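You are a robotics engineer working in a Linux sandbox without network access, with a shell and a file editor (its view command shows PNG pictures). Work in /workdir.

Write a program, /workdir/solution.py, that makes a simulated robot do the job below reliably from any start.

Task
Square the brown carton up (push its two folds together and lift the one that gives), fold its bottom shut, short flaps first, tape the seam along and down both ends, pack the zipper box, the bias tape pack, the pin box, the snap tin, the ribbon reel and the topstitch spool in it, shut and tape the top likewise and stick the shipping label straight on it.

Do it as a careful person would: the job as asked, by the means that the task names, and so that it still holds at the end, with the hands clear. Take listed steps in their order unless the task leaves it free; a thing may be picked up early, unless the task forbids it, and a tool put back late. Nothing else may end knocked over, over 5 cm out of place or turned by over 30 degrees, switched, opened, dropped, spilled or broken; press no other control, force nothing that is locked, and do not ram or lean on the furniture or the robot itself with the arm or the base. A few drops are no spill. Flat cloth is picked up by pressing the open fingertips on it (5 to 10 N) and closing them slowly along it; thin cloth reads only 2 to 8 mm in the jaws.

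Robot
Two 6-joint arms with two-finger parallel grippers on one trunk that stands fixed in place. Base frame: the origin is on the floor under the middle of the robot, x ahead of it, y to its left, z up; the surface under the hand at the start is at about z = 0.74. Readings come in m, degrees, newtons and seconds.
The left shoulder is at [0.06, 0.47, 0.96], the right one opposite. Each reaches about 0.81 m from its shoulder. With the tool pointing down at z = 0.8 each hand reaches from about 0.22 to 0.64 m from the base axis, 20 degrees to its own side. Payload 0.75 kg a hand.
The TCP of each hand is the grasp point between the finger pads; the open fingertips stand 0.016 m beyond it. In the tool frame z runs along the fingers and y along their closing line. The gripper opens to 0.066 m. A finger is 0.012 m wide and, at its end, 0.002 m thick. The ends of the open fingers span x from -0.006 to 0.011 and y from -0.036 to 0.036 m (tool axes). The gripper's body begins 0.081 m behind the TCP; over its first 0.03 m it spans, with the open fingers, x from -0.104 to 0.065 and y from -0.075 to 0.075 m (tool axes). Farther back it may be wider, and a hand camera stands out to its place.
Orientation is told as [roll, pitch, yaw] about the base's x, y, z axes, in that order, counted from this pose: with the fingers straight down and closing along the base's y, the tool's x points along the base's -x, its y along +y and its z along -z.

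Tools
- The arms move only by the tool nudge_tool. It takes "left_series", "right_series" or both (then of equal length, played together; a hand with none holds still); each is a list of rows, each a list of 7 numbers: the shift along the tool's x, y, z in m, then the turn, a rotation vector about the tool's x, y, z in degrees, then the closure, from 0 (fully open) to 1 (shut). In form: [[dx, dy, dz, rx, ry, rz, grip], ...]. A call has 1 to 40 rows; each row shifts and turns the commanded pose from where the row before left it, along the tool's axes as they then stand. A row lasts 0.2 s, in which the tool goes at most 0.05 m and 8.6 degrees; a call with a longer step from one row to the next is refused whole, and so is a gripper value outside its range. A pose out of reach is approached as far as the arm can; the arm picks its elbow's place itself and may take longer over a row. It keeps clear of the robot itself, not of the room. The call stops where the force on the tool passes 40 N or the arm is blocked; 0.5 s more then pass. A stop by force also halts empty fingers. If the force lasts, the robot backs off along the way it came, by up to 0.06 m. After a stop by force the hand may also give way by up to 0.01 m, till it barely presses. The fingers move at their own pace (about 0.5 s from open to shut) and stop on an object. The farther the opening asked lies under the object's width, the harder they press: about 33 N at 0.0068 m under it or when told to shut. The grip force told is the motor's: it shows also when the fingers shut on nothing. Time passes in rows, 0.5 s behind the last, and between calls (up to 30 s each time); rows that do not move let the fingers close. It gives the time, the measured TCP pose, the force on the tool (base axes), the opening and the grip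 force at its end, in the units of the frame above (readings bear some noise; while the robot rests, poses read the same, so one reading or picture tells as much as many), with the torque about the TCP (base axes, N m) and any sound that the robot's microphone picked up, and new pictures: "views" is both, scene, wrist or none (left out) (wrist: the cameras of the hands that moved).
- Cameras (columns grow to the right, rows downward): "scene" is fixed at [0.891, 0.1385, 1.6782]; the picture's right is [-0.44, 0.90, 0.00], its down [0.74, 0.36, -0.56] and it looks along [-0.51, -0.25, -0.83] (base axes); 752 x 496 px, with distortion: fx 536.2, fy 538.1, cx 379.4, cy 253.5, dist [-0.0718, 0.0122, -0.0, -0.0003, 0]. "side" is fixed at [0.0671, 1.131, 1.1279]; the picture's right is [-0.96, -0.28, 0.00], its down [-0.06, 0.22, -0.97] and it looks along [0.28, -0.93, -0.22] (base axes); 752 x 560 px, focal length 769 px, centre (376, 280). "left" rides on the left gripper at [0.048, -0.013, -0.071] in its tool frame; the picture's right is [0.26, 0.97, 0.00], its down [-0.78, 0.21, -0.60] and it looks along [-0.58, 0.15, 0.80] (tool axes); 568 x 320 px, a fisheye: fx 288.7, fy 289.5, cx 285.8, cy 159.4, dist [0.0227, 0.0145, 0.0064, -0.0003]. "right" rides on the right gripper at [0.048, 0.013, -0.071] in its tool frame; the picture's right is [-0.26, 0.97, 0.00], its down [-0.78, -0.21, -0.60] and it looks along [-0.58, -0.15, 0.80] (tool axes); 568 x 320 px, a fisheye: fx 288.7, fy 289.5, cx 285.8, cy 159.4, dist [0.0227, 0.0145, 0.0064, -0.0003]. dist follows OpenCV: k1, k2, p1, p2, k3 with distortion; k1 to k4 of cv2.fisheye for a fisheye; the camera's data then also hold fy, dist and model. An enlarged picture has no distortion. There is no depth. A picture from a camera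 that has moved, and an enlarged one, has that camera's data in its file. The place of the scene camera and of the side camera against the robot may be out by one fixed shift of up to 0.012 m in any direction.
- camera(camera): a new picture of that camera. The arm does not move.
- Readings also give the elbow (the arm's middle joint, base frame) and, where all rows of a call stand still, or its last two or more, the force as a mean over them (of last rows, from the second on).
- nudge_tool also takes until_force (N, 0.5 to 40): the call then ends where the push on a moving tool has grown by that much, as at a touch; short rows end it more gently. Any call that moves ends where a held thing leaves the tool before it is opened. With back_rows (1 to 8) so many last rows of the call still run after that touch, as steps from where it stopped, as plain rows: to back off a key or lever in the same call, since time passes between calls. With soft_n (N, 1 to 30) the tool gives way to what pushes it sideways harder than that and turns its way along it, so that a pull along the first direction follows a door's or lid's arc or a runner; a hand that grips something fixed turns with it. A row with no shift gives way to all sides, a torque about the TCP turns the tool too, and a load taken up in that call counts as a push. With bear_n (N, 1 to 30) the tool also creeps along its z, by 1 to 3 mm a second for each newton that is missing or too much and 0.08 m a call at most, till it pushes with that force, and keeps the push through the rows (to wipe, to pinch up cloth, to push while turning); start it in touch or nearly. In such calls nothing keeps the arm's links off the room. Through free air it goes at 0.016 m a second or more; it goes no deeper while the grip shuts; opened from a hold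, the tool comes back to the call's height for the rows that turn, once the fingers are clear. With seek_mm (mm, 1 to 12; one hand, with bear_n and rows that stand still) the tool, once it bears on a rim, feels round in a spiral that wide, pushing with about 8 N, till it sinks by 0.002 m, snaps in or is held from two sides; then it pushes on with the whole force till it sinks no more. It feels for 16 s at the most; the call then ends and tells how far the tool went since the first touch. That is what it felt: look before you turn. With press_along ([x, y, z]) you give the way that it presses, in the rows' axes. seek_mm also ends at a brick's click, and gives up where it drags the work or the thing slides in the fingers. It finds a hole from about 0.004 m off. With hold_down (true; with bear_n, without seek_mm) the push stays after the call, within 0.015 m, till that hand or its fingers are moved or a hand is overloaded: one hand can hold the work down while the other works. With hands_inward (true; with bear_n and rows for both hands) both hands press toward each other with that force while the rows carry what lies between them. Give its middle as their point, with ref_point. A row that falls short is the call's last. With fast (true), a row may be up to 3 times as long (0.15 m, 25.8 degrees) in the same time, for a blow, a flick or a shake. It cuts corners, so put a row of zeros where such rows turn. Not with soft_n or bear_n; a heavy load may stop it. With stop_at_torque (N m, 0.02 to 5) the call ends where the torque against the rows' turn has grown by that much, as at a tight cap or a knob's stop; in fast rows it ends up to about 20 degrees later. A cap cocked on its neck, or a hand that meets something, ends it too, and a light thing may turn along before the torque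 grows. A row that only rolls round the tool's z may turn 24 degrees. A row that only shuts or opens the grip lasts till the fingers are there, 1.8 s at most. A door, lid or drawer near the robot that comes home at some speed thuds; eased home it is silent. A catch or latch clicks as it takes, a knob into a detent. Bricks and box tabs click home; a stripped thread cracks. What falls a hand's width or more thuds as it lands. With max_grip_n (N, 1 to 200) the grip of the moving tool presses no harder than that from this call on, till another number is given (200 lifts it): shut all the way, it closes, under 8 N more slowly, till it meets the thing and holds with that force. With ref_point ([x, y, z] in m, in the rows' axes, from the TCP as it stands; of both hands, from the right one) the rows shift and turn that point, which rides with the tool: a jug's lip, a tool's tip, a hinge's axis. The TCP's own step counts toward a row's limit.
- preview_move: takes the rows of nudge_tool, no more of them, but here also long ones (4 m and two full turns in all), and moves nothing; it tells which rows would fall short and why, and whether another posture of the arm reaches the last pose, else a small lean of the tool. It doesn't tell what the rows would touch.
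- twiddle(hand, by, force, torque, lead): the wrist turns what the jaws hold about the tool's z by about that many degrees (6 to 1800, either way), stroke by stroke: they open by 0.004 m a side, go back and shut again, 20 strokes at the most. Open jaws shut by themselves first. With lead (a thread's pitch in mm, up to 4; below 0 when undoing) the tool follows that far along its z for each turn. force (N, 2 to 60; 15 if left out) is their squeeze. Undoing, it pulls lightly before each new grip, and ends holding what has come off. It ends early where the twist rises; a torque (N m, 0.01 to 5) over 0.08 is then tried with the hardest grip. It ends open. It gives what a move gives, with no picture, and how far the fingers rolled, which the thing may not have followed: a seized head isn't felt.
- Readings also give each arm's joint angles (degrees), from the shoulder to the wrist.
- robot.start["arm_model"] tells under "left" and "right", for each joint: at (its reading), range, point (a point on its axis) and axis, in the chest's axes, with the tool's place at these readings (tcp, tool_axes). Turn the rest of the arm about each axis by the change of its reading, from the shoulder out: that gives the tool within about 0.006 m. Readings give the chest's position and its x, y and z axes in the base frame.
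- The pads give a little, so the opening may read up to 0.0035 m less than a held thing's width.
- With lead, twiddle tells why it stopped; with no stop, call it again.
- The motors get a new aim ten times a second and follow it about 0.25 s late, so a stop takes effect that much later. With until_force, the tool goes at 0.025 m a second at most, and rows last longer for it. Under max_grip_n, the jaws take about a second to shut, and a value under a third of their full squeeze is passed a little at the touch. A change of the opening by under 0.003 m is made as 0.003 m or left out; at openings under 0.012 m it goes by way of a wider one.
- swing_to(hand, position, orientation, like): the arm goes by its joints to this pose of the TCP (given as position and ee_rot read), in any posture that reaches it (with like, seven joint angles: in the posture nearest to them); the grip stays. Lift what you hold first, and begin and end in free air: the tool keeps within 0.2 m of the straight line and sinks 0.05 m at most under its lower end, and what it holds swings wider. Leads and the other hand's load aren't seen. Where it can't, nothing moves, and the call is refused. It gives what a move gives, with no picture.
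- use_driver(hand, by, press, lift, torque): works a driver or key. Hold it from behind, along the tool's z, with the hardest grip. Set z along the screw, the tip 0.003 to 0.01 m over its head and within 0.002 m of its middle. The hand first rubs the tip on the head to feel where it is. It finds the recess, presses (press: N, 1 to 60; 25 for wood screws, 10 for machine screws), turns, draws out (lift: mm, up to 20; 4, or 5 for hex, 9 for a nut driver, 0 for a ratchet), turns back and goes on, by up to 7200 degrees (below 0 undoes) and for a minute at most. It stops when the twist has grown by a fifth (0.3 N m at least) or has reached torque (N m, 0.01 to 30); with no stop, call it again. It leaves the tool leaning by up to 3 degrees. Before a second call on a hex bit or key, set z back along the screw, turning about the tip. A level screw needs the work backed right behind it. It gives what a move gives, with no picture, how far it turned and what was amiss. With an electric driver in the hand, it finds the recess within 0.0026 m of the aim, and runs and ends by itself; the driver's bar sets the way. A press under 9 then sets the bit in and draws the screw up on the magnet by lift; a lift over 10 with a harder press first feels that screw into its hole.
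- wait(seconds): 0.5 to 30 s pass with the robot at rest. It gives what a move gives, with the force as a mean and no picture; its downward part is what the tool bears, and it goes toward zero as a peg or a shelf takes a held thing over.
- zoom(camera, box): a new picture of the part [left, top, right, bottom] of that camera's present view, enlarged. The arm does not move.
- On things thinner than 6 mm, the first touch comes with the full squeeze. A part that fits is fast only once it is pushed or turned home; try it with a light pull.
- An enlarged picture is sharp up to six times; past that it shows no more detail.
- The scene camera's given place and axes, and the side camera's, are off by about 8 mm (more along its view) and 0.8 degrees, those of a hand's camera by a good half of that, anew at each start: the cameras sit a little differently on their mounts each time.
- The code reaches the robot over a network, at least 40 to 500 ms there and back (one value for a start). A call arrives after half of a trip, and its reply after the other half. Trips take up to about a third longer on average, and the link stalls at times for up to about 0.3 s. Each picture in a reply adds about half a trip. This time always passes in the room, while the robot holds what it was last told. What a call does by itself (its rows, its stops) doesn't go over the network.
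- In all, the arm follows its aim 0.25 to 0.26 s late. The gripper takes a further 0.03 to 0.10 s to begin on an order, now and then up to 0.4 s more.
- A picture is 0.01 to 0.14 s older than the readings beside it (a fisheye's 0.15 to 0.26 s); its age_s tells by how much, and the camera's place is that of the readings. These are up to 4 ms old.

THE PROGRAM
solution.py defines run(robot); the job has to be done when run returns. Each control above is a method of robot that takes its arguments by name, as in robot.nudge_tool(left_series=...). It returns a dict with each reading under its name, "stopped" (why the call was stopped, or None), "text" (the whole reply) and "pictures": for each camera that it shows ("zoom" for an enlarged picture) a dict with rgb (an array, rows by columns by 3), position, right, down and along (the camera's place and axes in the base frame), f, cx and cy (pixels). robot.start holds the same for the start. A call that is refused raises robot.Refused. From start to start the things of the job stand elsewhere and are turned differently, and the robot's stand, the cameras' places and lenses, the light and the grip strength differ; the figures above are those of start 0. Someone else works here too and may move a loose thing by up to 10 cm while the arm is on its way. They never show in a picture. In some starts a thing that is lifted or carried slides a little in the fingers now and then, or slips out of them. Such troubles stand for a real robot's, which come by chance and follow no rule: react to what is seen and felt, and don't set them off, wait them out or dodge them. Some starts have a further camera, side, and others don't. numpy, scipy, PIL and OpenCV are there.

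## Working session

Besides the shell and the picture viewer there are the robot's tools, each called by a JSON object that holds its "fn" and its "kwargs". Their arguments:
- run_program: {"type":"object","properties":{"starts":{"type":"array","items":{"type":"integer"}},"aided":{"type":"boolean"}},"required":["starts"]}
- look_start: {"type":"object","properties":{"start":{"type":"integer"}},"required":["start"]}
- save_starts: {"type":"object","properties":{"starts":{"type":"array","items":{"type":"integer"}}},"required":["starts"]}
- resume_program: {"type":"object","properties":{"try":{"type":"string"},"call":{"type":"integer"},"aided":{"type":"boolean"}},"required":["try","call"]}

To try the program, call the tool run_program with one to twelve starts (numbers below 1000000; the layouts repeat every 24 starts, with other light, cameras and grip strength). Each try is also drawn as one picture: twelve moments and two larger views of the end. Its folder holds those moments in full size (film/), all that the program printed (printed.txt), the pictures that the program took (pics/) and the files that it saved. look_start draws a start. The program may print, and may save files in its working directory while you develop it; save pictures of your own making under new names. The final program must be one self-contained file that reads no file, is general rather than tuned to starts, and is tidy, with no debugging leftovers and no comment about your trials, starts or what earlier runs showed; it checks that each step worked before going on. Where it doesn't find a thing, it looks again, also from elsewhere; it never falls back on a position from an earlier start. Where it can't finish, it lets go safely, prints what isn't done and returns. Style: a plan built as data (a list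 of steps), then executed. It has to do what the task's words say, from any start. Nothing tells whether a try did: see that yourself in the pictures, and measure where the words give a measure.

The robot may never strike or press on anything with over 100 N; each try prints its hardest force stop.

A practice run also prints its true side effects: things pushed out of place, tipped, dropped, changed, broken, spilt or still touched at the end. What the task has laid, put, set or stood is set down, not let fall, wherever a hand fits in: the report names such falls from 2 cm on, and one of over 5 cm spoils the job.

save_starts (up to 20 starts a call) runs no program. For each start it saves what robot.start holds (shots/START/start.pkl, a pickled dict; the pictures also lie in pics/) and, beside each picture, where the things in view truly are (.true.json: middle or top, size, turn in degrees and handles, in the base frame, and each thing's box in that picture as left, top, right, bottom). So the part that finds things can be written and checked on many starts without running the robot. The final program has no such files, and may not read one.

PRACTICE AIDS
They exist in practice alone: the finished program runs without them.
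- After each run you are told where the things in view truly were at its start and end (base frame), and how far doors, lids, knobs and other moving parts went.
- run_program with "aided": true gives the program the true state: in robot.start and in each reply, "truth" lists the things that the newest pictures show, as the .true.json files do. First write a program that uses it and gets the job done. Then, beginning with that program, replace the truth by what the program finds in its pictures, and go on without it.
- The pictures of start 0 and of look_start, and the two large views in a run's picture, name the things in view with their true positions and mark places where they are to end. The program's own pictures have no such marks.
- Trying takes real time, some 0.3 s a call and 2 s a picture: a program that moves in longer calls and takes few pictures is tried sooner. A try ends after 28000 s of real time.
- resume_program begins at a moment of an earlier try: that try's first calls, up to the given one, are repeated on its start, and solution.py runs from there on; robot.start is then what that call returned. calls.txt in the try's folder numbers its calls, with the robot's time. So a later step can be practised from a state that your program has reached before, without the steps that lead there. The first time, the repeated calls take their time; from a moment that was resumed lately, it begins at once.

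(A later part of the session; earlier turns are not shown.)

View /tmp/m.png

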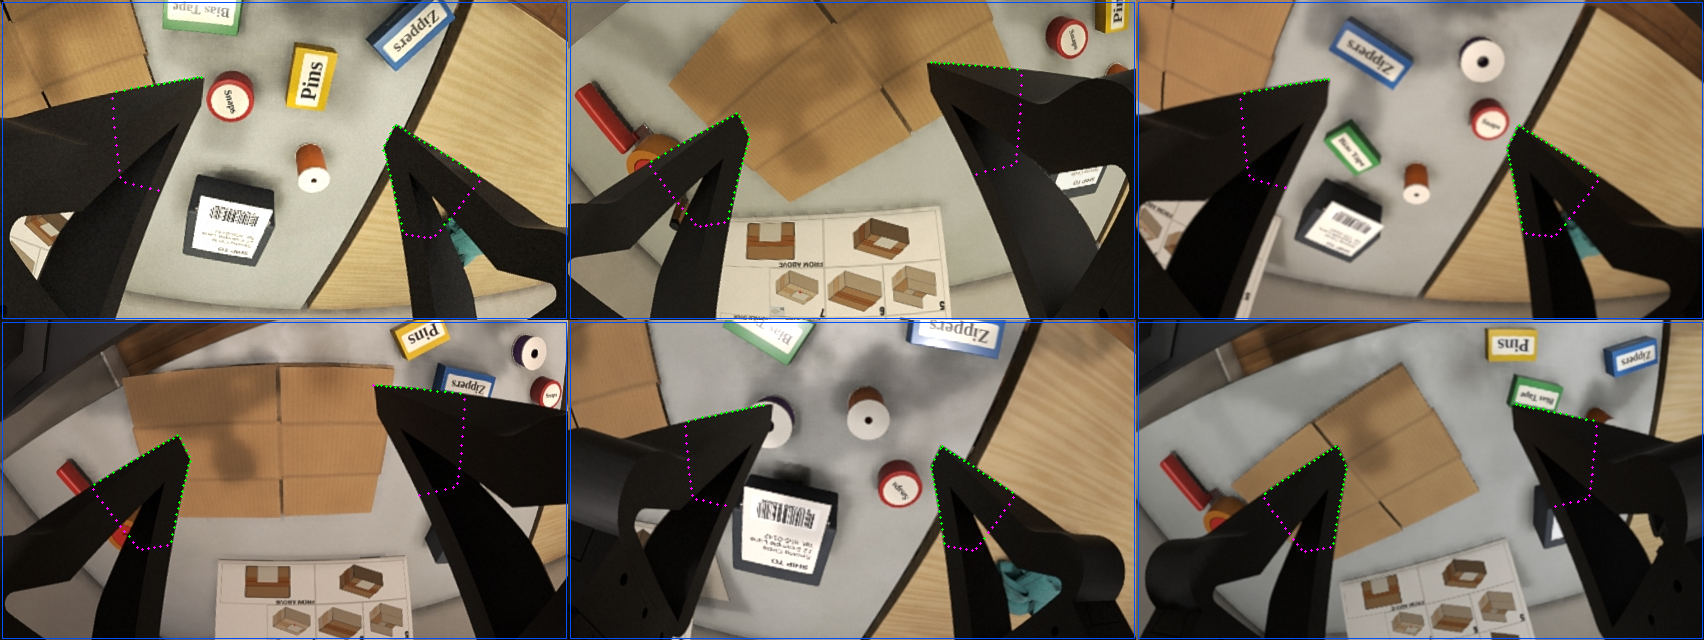

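```bash
cd /workdir; ls; ls dev; wc -l dev/*.py
```

```text
dev
pics
runs
shots
solution.py
start0
L
__pycache__
core.py
data.py
dbg.py
dry.py
dryall.sh
ed.py
geom.py
harness.py
job.py
job_v1.py
lib.py
loader.py
mont.py
pk.py
servo_fit.py
sight.py
st
t_finger.py
t_finger2.py
viz.py
vt.py
x_crease.py
x_flip.py
x_gun.py
x_gunback.py
x_long.py
x_pack.py
x_short.py
x_tape.py
x_tipup.py
x_yaw.py
   244 dev/core.py
    22 dev/data.py
    60 dev/dbg.py
    69 dev/dry.py
     9 dev/ed.py
    29 dev/geom.py
   127 dev/harness.py
   757 dev/job.py
   295 dev/job_v1.py
   109 dev/lib.py
     4 dev/loader.py
    12 dev/mont.py
    11 dev/pk.py
    25 dev/servo_fit.py
   287 dev/sight.py
    14 dev/t_finger.py
    25 dev/t_finger2.py
    43 dev/viz.py
    17 dev/vt.py
    19 dev/x_crease.py
    45 dev/x_flip.py
    56 dev/x_gun.py
    55 dev/x_gunback.py
    35 dev/x_long.py
    58 dev/x_pack.py
    23 dev/x_short.py
    27 dev/x_tape.py
    27 dev/x_tipup.py
    33 dev/x_yaw.py
  2537 total
```

```bash
cd /workdir; cat dev/core.py
```

```text
import numpy as np
from scipy.spatial.transform import Rotation

# ---------------------------------------------------------------- geometry

X, Y, Z = np.eye(3)
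TOOL_DOWN = np.diag([-1.0, 1.0, -1.0])


def vec(*values):
    return np.array(values, float)


def unit(v):
    return np.asarray(v, float) / np.linalg.norm(v)


def rot(vector):
    """Rotation matrix of a rotation vector in degrees."""
    return Rotation.from_rotvec(np.array(vector, float), degrees=True).as_matrix()


def rotvec(matrix):
    return Rotation.from_matrix(matrix).as_rotvec(degrees=True)


def sind(angle):
    return np.sin(np.radians(angle))


def cosd(angle):
    return np.cos(np.radians(angle))


def wrap(angle, period=360.0):
    return (angle + period / 2) % period - period / 2


def attitude(heading, lean, spin=0.0):
    """Tool axes: fingers lean from straight down toward a heading, then spin about themselves.

    Without spin the jaws close across the heading and the camera is on the lower side."""
    return rot(Z * heading) @ rot(Y * -lean) @ TOOL_DOWN @ rot(Z * spin)


# ---------------------------------------------------------------- arms

SIDES = ('left', 'right')
UPPER_ARM, FOREARM, HAND = vec(0.0595, 0, 0.3), 0.3, 0.2
JOINT_MIN, JOINT_MAX = vec(-170, -104, 6, -174, -104, -174), vec(170, 69, 176, 174, 125, 174)
WRIST_REACH = 0.593
ROW_SHIFT, ROW_TURN, CALL_ROWS = 0.0495, 8.5, 40
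OPENING = 0.066
COMPLIANCE = vec(0, 0.52, 1.25, 2.0, 2.0, 3.0)


class Setback(Exception):
    """A step did not come out as it should."""


def other_wrist(q):
    return q * vec(1, 1, 1, 1, -1, 1) + vec(0, 0, 0, 180, 0, 180)


class Arm:
    """Kinematics of one arm, and a model of how its soft joints trail their command."""

    def __init__(self, side):
        self.side = side
        self.sign = 1.0 if side == 'right' else -1.0
        self.shoulder = vec(0.06, -0.47 * self.sign, 0.96)
        self.way = np.zeros(6)
        self.grip = 0.0
        self.weight, self.weight_at = 0.0, np.zeros(3)

    def read(self, reply):
        self.p = np.array(reply[self.side + '_position'])
        self.R = Rotation.from_euler('xyz', reply[self.side + '_ee_rot'], degrees=True).as_matrix() @ TOOL_DOWN
        self.q = np.delete(np.array(reply[self.side + '_joint angles'], float), 2)
        self.width = reply[self.side + '_width']
        self.force = np.array(reply[self.side + '_wrist_force'])

    def chain(self, q):
        """Tool pose, joint axes and points on them."""
        waist = rot(Z * self.sign * q[0])
        upper = waist @ rot(Y * q[1])
        elbow = self.shoulder + upper @ UPPER_ARM
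        fore = upper @ rot(Y * q[2]) @ rot(Z * self.sign * q[3])
        wrist = elbow + FOREARM * fore[:, 2]
        R = fore @ rot(Y * q[4]) @ rot(Z * self.sign * q[5])
        axes = np.array([self.sign * Z, waist[:, 1], waist[:, 1], self.sign * fore[:, 2], fore[:, 1],
                         self.sign * R[:, 2]])
        points = np.array([self.shoulder, self.shoulder, elbow, wrist, wrist, wrist])
        return wrist + HAND * R[:, 2], R, axes, points

    def joints(self, p, R, near=None):
        """Joint angles for a pose, in the wrist posture nearest to `near`; None if it is too far off."""
        w = p - HAND * R[:, 2] - self.shoulder
        a, b, d = np.linalg.norm(UPPER_ARM), FOREARM, np.linalg.norm(w)
        if d > a + b - 0.001:
            return None
        bend = np.arccos(np.clip((d * d - a * a - b * b) / (2 * a * b), -1, 1))
        rise = np.arctan2(np.hypot(w[0], w[1]), w[2]) - np.arctan2(b * np.sin(bend), a + b * np.cos(bend))
        waist, crook = np.arctan2(w[1], w[0]), np.arctan2(UPPER_ARM[0], UPPER_ARM[2])
        M = (rot(Z * np.degrees(waist)) @ rot(Y * np.degrees(rise + bend))).T @ R
        q = np.degrees([self.sign * waist, rise - crook, bend + crook, self.sign * np.arctan2(M[1, 2], M[0, 2]),
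                        np.arccos(np.clip(M[2, 2], -1, 1)), self.sign * np.arctan2(M[2, 1], -M[2, 0])])
        if near is None:
            return q
        options = [q, other_wrist(q)]
        return min((near + wrap(option - near) for option in options), key=lambda o: np.abs(o - near).sum())

    def slack(self, p, R):
        """How much farther out the wrist could be at this pose."""
        return WRIST_REACH - np.linalg.norm(p - HAND * R[:, 2] - self.shoulder)

    def reaches(self, p, R):
        q = self.joints(p, R)
        return self.slack(p, R) > 0.004 and (q > JOINT_MIN).all() and (q < JOINT_MAX - 1).all()

    def lag(self, q, way):
        """How far each joint rests from its command after turning the given way: sag less friction."""
        p, R, axes, points = self.chain(q)
        lever = -np.cross(axes, p - 0.11 * R[:, 2] - points)[:, 2]
        burden = -np.cross(axes, p + R @ self.weight_at - points)[:, 2] * self.weight
        friction = vec(0.22, 0.33 + 1.7 * abs(lever[1]), 0.5, 0.18, 0.28, 0.22)
        return vec(0, 2.4, 1.3, 5.0, 3.0, 0) * lever + COMPLIANCE * burden - way * friction

    def rebase(self):
        """In free air the command follows from the readings."""
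        self.goal = (self.p, self.R)
        self.goal_q = self.joints(self.p, self.R, self.q)
        if self.goal_q is None:
            self.goal_q = self.q
        self.aim = self.chain(self.goal_q - self.lag(self.goal_q, self.way))[:2]

    def solve(self, p, R, near=None):
        """Joint angles for a pose; one just out of reach is drawn toward the shoulder."""
        inward = unit(self.shoulder - p + HAND * R[:, 2])
        for self.short in np.arange(0, 0.03, 0.002):
            q = self.joints(p + inward * self.short, R, near)
            if q is not None and q[1] < JOINT_MAX[1] and (near is None or ((q > JOINT_MIN) & (q < JOINT_MAX)).all()):
                return q
        raise Setback(f'the {self.side} arm does not reach {np.round(p, 3)}')

    def command(self, p, R):
        """The pose to ask for, so that the arm comes to the one given."""
        q = self.solve(p, R, self.goal_q)
        self.way = np.clip(self.way + (q - self.goal_q) / 0.15, -1, 1)
        self.goal, self.goal_q = (p, R), q
        return self.chain(q - self.lag(q, self.way))[:2]


def between(a, b, share):
    return a[0] + (b[0] - a[0]) * share, a[1] @ rot(rotvec(a[1].T @ b[1]) * share)


def row_count(a, b, shift, turn):
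    return max(1, int(np.ceil(max(np.linalg.norm(b[0] - a[0]) / shift,
                                  np.linalg.norm(rotvec(a[1].T @ b[1])) / turn) - 1e-6)))


class Rig:
    """Moves both hands through waypoints given in the base frame."""

    def __init__(self, robot):
        self.robot = robot
        self.arms = {side: Arm(side) for side in SIDES}
        self.left, self.right = self.arms['left'], self.arms['right']
        self.note(robot.start)
        for arm in self.arms.values():
            arm.rebase()

    def note(self, reply):
        self.reply = reply
        for arm in self.arms.values():
            arm.read(reply)

    def call(self, name, **arguments):
        return getattr(self.robot, name)(**arguments)

    def move(self, left=None, right=None, speed=0.2, spin=38.0, free=SIDES, rest=0, **options):
        """Waypoints are (place, axes, closure); None or a missing entry keeps the value before.

        `free` names the hands that end in free air. Returns why the move was stopped, or None."""
        paths = {side: path if isinstance(path, list) else [path]
                 for side, path in zip(SIDES, (left, right)) if path is not None}
        rows = {side: [] for side in paths}
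        for index in range(max(map(len, paths.values()))):
            starts, ends = {}, {}
            for side, path in paths.items():
                arm = self.arms[side]
                p, R, grip = (*path[min(index, len(path) - 1)], None, None)[:3]
                starts[side] = arm.goal
                ends[side] = (arm.goal[0] if p is None else p, arm.goal[1] if R is None else R)
                arm.grip = arm.grip if grip is None else float(grip)
            count = max(row_count(starts[side], ends[side], speed * 0.2, spin * 0.2) for side in paths)
            for step in range(1, count + 1):
                self.add_rows(rows, {side: self.arms[side].command(*between(starts[side], ends[side], step / count))
                                     for side in paths})
        for _ in range(rest):
            self.add_rows(rows, {side: self.arms[side].aim for side in paths})
        for first in range(0, len(rows[next(iter(paths))]), CALL_ROWS):
            series = {side + '_series': rows[side][first:first + CALL_ROWS] for side in paths}
            self.note(self.call('nudge_tool', views='none', **series, **options))
            if self.reply['stopped']:
                break
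        for side in paths:
            arm = self.arms[side]
            if self.reply['stopped'] or side in free:
                arm.rebase()
            if self.reply['stopped']:
                arm.aim = (arm.p, arm.R)
        return self.reply['stopped']

    def swing(self, flipped=(), **poses):
        """Takes hands through free air by their joints; `flipped` names those that end with the wrist bent back."""
        ends = {side: self.arms[side].solve(*pose[:2]) for side, pose in poses.items()}
        ends = {side: wrap(other_wrist(q)) if side in flipped or abs(q[3]) > 135 else q
                for side, q in ends.items()}
        count = int(max(np.abs(q - self.arms[side].goal_q).max() for side, q in ends.items()) / 4) + 1
        paths = {side: [(*self.arms[side].chain(between_joints)[:2], (*poses[side], None)[2])
                        for between_joints in np.linspace(self.arms[side].goal_q, q, count + 1)[1:]]
                 for side, q in ends.items()}
        return self.move(**paths, speed=0.24, spin=42)

    def add_rows(self, rows, aims):
        starts = {side: self.arms[side].aim for side in aims}
        count = max(row_count(starts[side], aims[side], ROW_SHIFT, ROW_TURN) for side in aims)
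        for side, aim in aims.items():
            arm = self.arms[side]
            for step in range(1, count + 1):
                (p, R), arm.aim = arm.aim, between(starts[side], aim, step / count)
                rows[side].append([*map(float, R.T @ (arm.aim[0] - p)), *map(float, rotvec(R.T @ arm.aim[1])),
                                   arm.grip])

    def settle(self, within=0.002, tries=3, **poses):
        """Corrects hands in free air until they read close to their poses."""
        for _ in range(tries):
            poses = {side: pose for side, pose in poses.items()
                     if np.linalg.norm(self.arms[side].p - pose[0]) > within}
            if not poses:
                return
            self.move(**poses, rest=1)
```

```bash
cd /workdir; cat dev/sight.py
```

```text
from core import *
import cv2

# ---------------------------------------------------------------- pictures

# Hue, its tolerance, and the saturations between which a pixel comes to count as of that colour.
COLOURS = {'brown': (30, 16, 0.14, 0.34), 'orange': (26, 14, 0.55, 0.75), 'red': (0, 14, 0.3, 0.55),
           'yellow': (49, 11, 0.5, 0.7), 'green': (128, 28, 0.2, 0.4), 'blue': (213, 16, 0.25, 0.45),
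           'purple': (277, 28, 0.2, 0.4)}
# The open fingers as the left hand's camera sees them; the right one sees their mirror image.
FINGER_OUTLINES = ([(-1, 0.66), (-0.97, -0.19), (-0.35, -0.33), (-0.34, -0.17), (-0.69, 0.66)],
                   [(0.28, 0.66), (0.22, -0.11), (0.27, -0.17), (0.72, 0.17), (1.05, 0.2), (1.05, 0.66)])


class Picture:
    """A picture with its camera's place and axes, white-balanced on the grey table."""

    def __init__(self, data, side=None):
        self.data, self.side = data, side
        self.place, self.axes = np.array(data['position']), np.c_[data['right'], data['down'], data['along']]
        self.focus, self.centre = vec(data['f'], data.get('fy', data['f'])), vec(data['cx'], data['cy'])
        rgb = cv2.GaussianBlur(data['rgb'].astype(np.float32), (0, 0), 0.7)
        self.clear = np.pad(np.ones(np.array(rgb.shape[:2]) - 4, np.float32), 2)
        if side:
            for outline in FINGER_OUTLINES:
                corners = np.array(outline) * (1 if side == 'left' else -1, 1) * self.focus + self.centre
                cv2.fillPoly(self.clear, [np.int32(corners)], 0)
        sample = rgb[::3, ::3].reshape(-1, 3)
        grey = sample[(sample.min(axis=1) > 60) & (sample.min(axis=1) > 0.8 * sample.max(axis=1))]
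        if len(grey) > 300:
            rgb /= np.median(grey / grey.mean(axis=1, keepdims=True), axis=0)
        self.tones = np.log(rgb + 25)
        self.hue, saturation, self.value = cv2.split(cv2.cvtColor(rgb, cv2.COLOR_RGB2HSV))
        self.saturation = saturation * self.value / (self.value + 6)
        self.shares = {}

    def share(self, colour):
        """For each pixel, how surely it has this colour."""
        if colour not in self.shares:
            if colour in COLOURS:
                hue, tolerance, low, high = COLOURS[colour]
                share = (np.clip(2.5 - 2 * np.abs(wrap(self.hue - hue)) / tolerance, 0, 1)
                         * np.clip((self.saturation - low) / (high - low), 0, 1) * np.clip(self.value / 10 - 1.2, 0, 1))
            elif colour == 'dark':
                share = np.clip(2 - self.value / 45, 0, 1)
            else:
                share = np.clip(3 - self.saturation / 0.1, 0, 1) * np.clip(self.value / 30 - 2, 0, 1)
            self.shares[colour] = share.astype(np.float32)
        return self.shares[colour]

    def project(self, points, nudge=None):
        """Pixels of points; a nudge turns (degrees) and shifts the camera."""
        place, axes = self.pose(nudge)
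        q = (points - place) @ axes
        aside = np.hypot(q[..., 0], q[..., 1]) + 1e-9
        return self.centre + self.focus * q[..., :2] * (self.spread(np.arctan2(aside, q[..., 2])) / aside)[..., None]

    def pose(self, nudge=None):
        return (self.place, self.axes) if nudge is None else (self.place + nudge[3:], rot(nudge[:3]) @ self.axes)

    def spread(self, angle):
        """How far from the picture's middle, in focal lengths, the lens puts a ray at this angle to its axis."""
        k = self.data.get('dist', (0, 0))
        if self.data.get('model') == 'fisheye':
            return angle * np.polyval([*k[::-1], 1], angle ** 2)
        radius = np.tan(np.minimum(angle, 1.0))
        return radius * np.polyval([k[1], k[0], 1], radius ** 2)

    def on_level(self, pixels, height):
        """Where the rays of pixels meet a level plane."""
        q = (np.asarray(pixels, float) - self.centre) / self.focus
        radius, angles = np.linalg.norm(q, axis=-1, keepdims=True) + 1e-9, np.linspace(0, 1.3, 200)
        angle = np.interp(radius, self.spread(angles), angles)
        rays = np.concatenate([q / radius * np.sin(angle), np.cos(angle)], axis=-1) @ self.axes.T
        return self.place + rays * (height - self.place[2]) / np.minimum(rays[..., 2:], -1e-3)

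    @staticmethod
    def read(image, pixels):
        grid = np.float32(pixels).reshape(len(pixels), -1, 2)
        return cv2.remap(image, grid, None, cv2.INTER_LINEAR).reshape(*pixels.shape[:-1], *image.shape[2:])


# ---------------------------------------------------------------- fitting shapes to pictures

class Solid:
    """A convex body of one colour between two rings of corners. `rims` tells how much its inner edges count."""

    def __init__(self, lower, upper, colour, rims=0.0, weight=1.0):
        self.colour, self.rims, self.weight, self.round = colour, rims, weight, len(lower) > 4
        self.corners = np.vstack([lower, upper])
        each = np.arange(len(lower))
        ahead, count = np.roll(each, -1), len(lower)
        sides = np.cross(lower[ahead] - lower, upper - lower)
        self.normals = np.vstack([sides / np.linalg.norm(sides, axis=1, keepdims=True), Z, -Z])
        self.offsets = (self.corners @ self.normals.T).max(axis=0)
        self.starts, self.ends = np.vstack([upper, lower, lower]), np.vstack([upper[ahead], lower[ahead], upper])
        self.faces = np.c_[np.tile(each, 3), np.r_[[count] * count, [count + 1] * count, np.roll(each, 1)]]
        self.sharp = np.arange(3 * count) < (2 * count if self.round else 12)

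    def edges(self, eye, spacing):
        """Points on the edges seen from an eye, their directions, and whether they are on the outline."""
        facing = (self.normals @ eye > self.offsets)[self.faces].sum(axis=1)
        chosen = np.flatnonzero((facing == 1) | (facing == 2) & self.sharp & (self.rims > 0))
        ways = self.ends - self.starts
        counts = np.int32(np.round(np.linalg.norm(ways[chosen], axis=1) / spacing) + self.round * 0.5).clip(self.round)
        index = np.repeat(chosen, counts)
        shares = np.concatenate([(np.arange(count) + 0.5) / count for count in counts] + [[]])
        return self.starts[index] + ways[index] * shares[:, None], ways[index], facing[index] == 1

    def crossing(self, eye, points):
        """Where the rays from an eye enter the solid, as shares of the way to points; infinite if they miss."""
        slope = (points - eye) @ self.normals.T
        share = (self.offsets - self.normals @ eye) / np.where(np.abs(slope) < 1e-12, 1e-12, slope)
        enter, leave = np.where(slope < 0, share, 0).max(axis=1), np.where(slope >= 0, share, np.inf).min(axis=1)
        return np.where(enter < leave, enter, np.inf)


def oblong(length, width, height, aside=0.0):
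    return np.array([(x * length / 2, y * width / 2 + aside, height) for x, y in ((1, 1), (-1, 1), (-1, -1), (1, -1))])


def box(length, width, height, colour, **options):
    return Solid(oblong(length, width, -height / 2), oblong(length, width, height / 2), colour, **options)


def disc(diameter, height, colour, **options):
    ring = np.array([(cosd(turn), sind(turn), 0) for turn in range(0, 360, 15)]) * diameter * 0.503
    return Solid(ring - Z * height / 2, ring + Z * height / 2, colour, **options)


def placed(poses, owner, points):
    return np.einsum('nij,nj->ni', np.array([R for _, R in poses])[owner], points) + np.array([p for p, _ in poses])[owner]


def first_hits(solids, poses, eye, points):
    """For rays from the eye through points: which solid each meets first, and at what share of the way."""
    shares = np.array([solid.crossing((eye - p) @ R, (points - p) @ R) for solid, (p, R) in zip(solids, poses)])
    return shares.argmin(axis=0), shares.min(axis=0)


class Contour:
    """The edges of posed solids that a picture shows, and the picture's edges across them within a reach."""

    def __init__(self, picture, nudge, solids, poses, reach):
        eye = picture.pose(nudge)[0]
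        pixel = np.linalg.norm(np.mean([p for p, _ in poses], axis=0) - eye) / picture.focus[0]
        parts = [solid.edges((eye - p) @ R, 7 * pixel) for solid, (p, R) in zip(solids, poses)]
        owner = np.concatenate([np.full(len(part[0]), index) for index, part in enumerate(parts)])
        local, ways, outline = map(np.concatenate, zip(*parts))
        points = placed(poses, owner, local)
        ways = placed(poses, owner, local + ways) - points
        out = np.cross(ways, points - eye)
        middles = placed(poses, owner, np.array([solid.corners.mean(axis=0) for solid in solids])[owner])
        out *= np.sign(np.einsum('ni,ni->n', out, points - middles))[:, None]
        out *= pixel / (np.linalg.norm(out, axis=1, keepdims=True) + 1e-12)
        pixels = picture.project(points, nudge)
        along = picture.project(points + 0.01 * ways, nudge) - pixels
        along /= np.linalg.norm(along, axis=1, keepdims=True) + 1e-12
        across = along[:, ::-1] * (1, -1)
        across *= np.sign(np.einsum('ni,ni->n', across, picture.project(points + out, nudge) - pixels))[:, None]
        distance = np.linalg.norm(points - eye, axis=1)
        seen = (1 - first_hits(solids, poses, eye, points + 0.3 * out * outline[:, None])[1]) * distance < 0.0015
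        behind, share = first_hits(solids, poses, eye, points + 2.5 * out)
        colours = np.array([solid.colour for solid in solids])
        alike = np.isfinite(share) & (colours[behind] == colours[owner])
        seam = alike & outline & (np.abs(share - 1) * distance < 0.009)
        weight = np.array([solid.weight for solid in solids])[owner] * np.where(seam, 0.4, 1)
        weight = weight * np.where(outline, 1, np.array([solid.rims for solid in solids])[owner])
        keep = seen & (weight > 0) & (picture.read(picture.clear, pixels) > 0.9)
        self.picture, self.owner, self.local, self.weight = picture, owner[keep], local[keep], weight[keep]
        self.pixels, self.across, self.free = pixels[keep], across[keep], ~alike[keep]
        self.offsets, self.strengths = np.zeros((2, keep.sum(), 5))
        if keep.any():
            self.search(along[keep], colours[self.owner], reach)

    def search(self, along, colours, reach):
        picture, steps = self.picture, np.arange(-reach - 4, reach + 5)
        grid = (self.pixels[:, None, None] + steps[:, None, None] * self.across[:, None, None]
                + vec(-2.5, 0, 2.5)[:, None] * along[:, None, None])
        tones = picture.read(picture.tones, grid)
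        rises = tones[:, 2:] - tones[:, :-2]
        rises = rises + 2 * (rises - rises.mean(axis=-1, keepdims=True))
        mean = np.linalg.norm(rises.mean(axis=2), axis=-1)
        contrast = mean * np.clip(1.3 - np.linalg.norm(rises.std(axis=2), axis=-1) / (mean + 1e-6), 0, 1)[...]
        share = np.zeros(grid.shape[:2])
        for colour in set(colours):
            share[colours == colour] = picture.read(picture.share(colour), grid[colours == colour]).mean(axis=2)
        inner, outer = share[:, 1:-7], share[:, 7:-1]
        gate = np.where(self.free[:, None], 0.25 * inner + 0.75 * np.clip(inner - outer, 0, 1), np.minimum(inner, outer) * 0.6)
        clear = picture.read(picture.clear, grid[:, :, 1])
        before, here, after = mean[:, 2:-4], mean[:, 3:-3], mean[:, 4:-2]
        strength = ((here >= before) & (here > after)) * (0.08 + gate) * clear[:, 4:-4]
        strength *= 1 - np.exp(-(contrast[:, 3:-3] / 0.12) ** 2)
        offsets = steps[4:-4] + 0.5 * (after - before) / np.maximum(2 * here - before - after, 1e-6)
        best = np.argsort(-strength, axis=1)[:, :5]
        self.offsets, self.strengths = np.take_along_axis(offsets, best, 1), np.take_along_axis(strength, best, 1)

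    def shifts(self, nudge, poses):
        """How far the edges move across themselves with other poses."""
        return ((self.picture.project(placed(poses, self.owner, self.local), nudge) - self.pixels) * self.across).sum(axis=1)

    def support(self):
        """For each edge point, how well an edge of the picture lies on it."""
        return (self.strengths * np.exp(-self.offsets ** 2 / 6)).max(axis=1, initial=0)


class Fit:
    """Finds the numbers of a model, and a nudge for each camera, that lay the model's edges on the pictures'.

    `posing` gives the solids' poses for the numbers; `spread` tells how far these may be from their guess."""

    def __init__(self, pictures, solids, posing, guess, spread, nudge_spread):
        self.pictures, self.solids, self.posing = pictures, solids, posing
        self.guess = np.r_[guess, np.zeros(6 * len(pictures))]
        self.scale = np.r_[spread, np.tile(np.repeat(nudge_spread, 3), len(pictures))]
        self.state, self.count = np.zeros(len(self.guess)), len(guess)

    def unpack(self, state):
        numbers = self.guess + self.scale * state
        return numbers[:self.count], numbers[self.count:].reshape(-1, 6)

    @property
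    def numbers(self):
        return self.unpack(self.state)[0]

    def contours(self, reach):
        numbers, nudges = self.unpack(self.state)
        poses = self.posing(numbers)
        return [Contour(picture, nudge, self.solids, poses, reach) for picture, nudge in zip(self.pictures, nudges)]

    def improve(self, reach, starts=1):
        contours, columns = self.contours(reach), []
        steady = self.posing(self.numbers)
        for index, step in enumerate(np.eye(len(self.state)) * 0.01):
            numbers, nudges = self.unpack(self.state + step)
            poses = self.posing(numbers) if index < self.count else steady
            columns.append(np.concatenate([contour.shifts(nudge, poses) / 0.01 for contour, nudge in zip(contours, nudges)]))
        J = np.array(columns).T
        offsets, strengths, weights = (np.concatenate([getattr(contour, name) for contour in contours])
                                       for name in ('offsets', 'strengths', 'weight'))
        steps = np.random.default_rng(0).normal(size=(starts, len(self.state)))
        steps *= (np.linspace(0, 0.6 * reach, starts) / (np.sqrt(np.mean((steps @ J.T) ** 2, axis=1)) + 1e-9))[:, None]
        for blur in np.geomspace(max(1.2, reach / 3), 1.2, 10):
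            likely = strengths * np.exp(-0.5 * ((offsets - (steps @ J.T)[..., None]) / blur) ** 2)
            total = likely.sum(axis=2) + 1e-9
            pull = J.T * (0.3 * weights * total / (total + 0.15) / blur ** 2)[:, None]
            aims = (likely * offsets).sum(axis=2) / total
            steps = np.linalg.solve(pull @ J + np.eye(len(self.state)), pull @ aims[..., None] - self.state[:, None])[..., 0]
        scores = 0.3 * np.log1p(total / 0.15) @ weights - 0.5 * ((self.state + steps) ** 2).sum(axis=1)
        self.state = self.state + steps[scores.argmax()]
        return self

    def settle(self, reach):
        while reach > 7:
            self.improve(reach, 24)
            reach = int(reach * 0.55)
        return self.improve(5).improve(3)

    def quality(self, owners=None):
        """The share of the edges that the pictures bear out, and how many edge points there are."""
        contours = self.contours(3)
        weights = np.concatenate([contour.weight * (owners is None or np.isin(contour.owner, owners)) for contour in contours])
        support = np.concatenate([np.minimum(1, contour.support() / 0.4) for contour in contours])
        return support @ weights / (weights.sum() + 1e-6), weights.sum()


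# ---------------------------------------------------------------- shapes of the job's things

CARTON_SOLIDS = [box(*size, 'brown') for sizes in (((0.24, 0.004, 0.101), (0.17, 0.004, 0.093)),
                                                    ((0.238, 0.004, 0.085), (0.166, 0.004, 0.085)),
                                                    ((0.238, 0.004, 0.085), (0.166, 0.004, 0.085))) for size in sizes * 2]


def carton_poses(middle, R, shear, bottom, top):
    """The four walls, from the front one round to the left, then the bottom flaps and the top flaps in that order."""
    slant = vec(cosd(shear), sind(shear), 0)
    walls = []
    for along, centre in ((X, -0.085 * slant), (slant, 0.12 * X), (-X, 0.085 * slant), (-slant, -0.12 * X)):
        inward = vec(-along[1], along[0], 0)
        walls.append((centre - 0.002 * inward, np.c_[along, inward, Z]))
    flaps = []
    for end, angles in ((1, bottom), (-1, top)):
        for (centre, W), angle, height in zip(walls, angles, (0.0505, 0.0465) * 2):
            c, s = cosd(angle), end * sind(angle)
            F = W @ np.array([[1, 0, 0], [0, c, s], [0, -s, c]])
            flaps.append((centre + end * (Z * height + F[:, 2] * 0.0425), F))
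    return [(middle + R @ p, R @ F) for p, F in walls + flaps]
```

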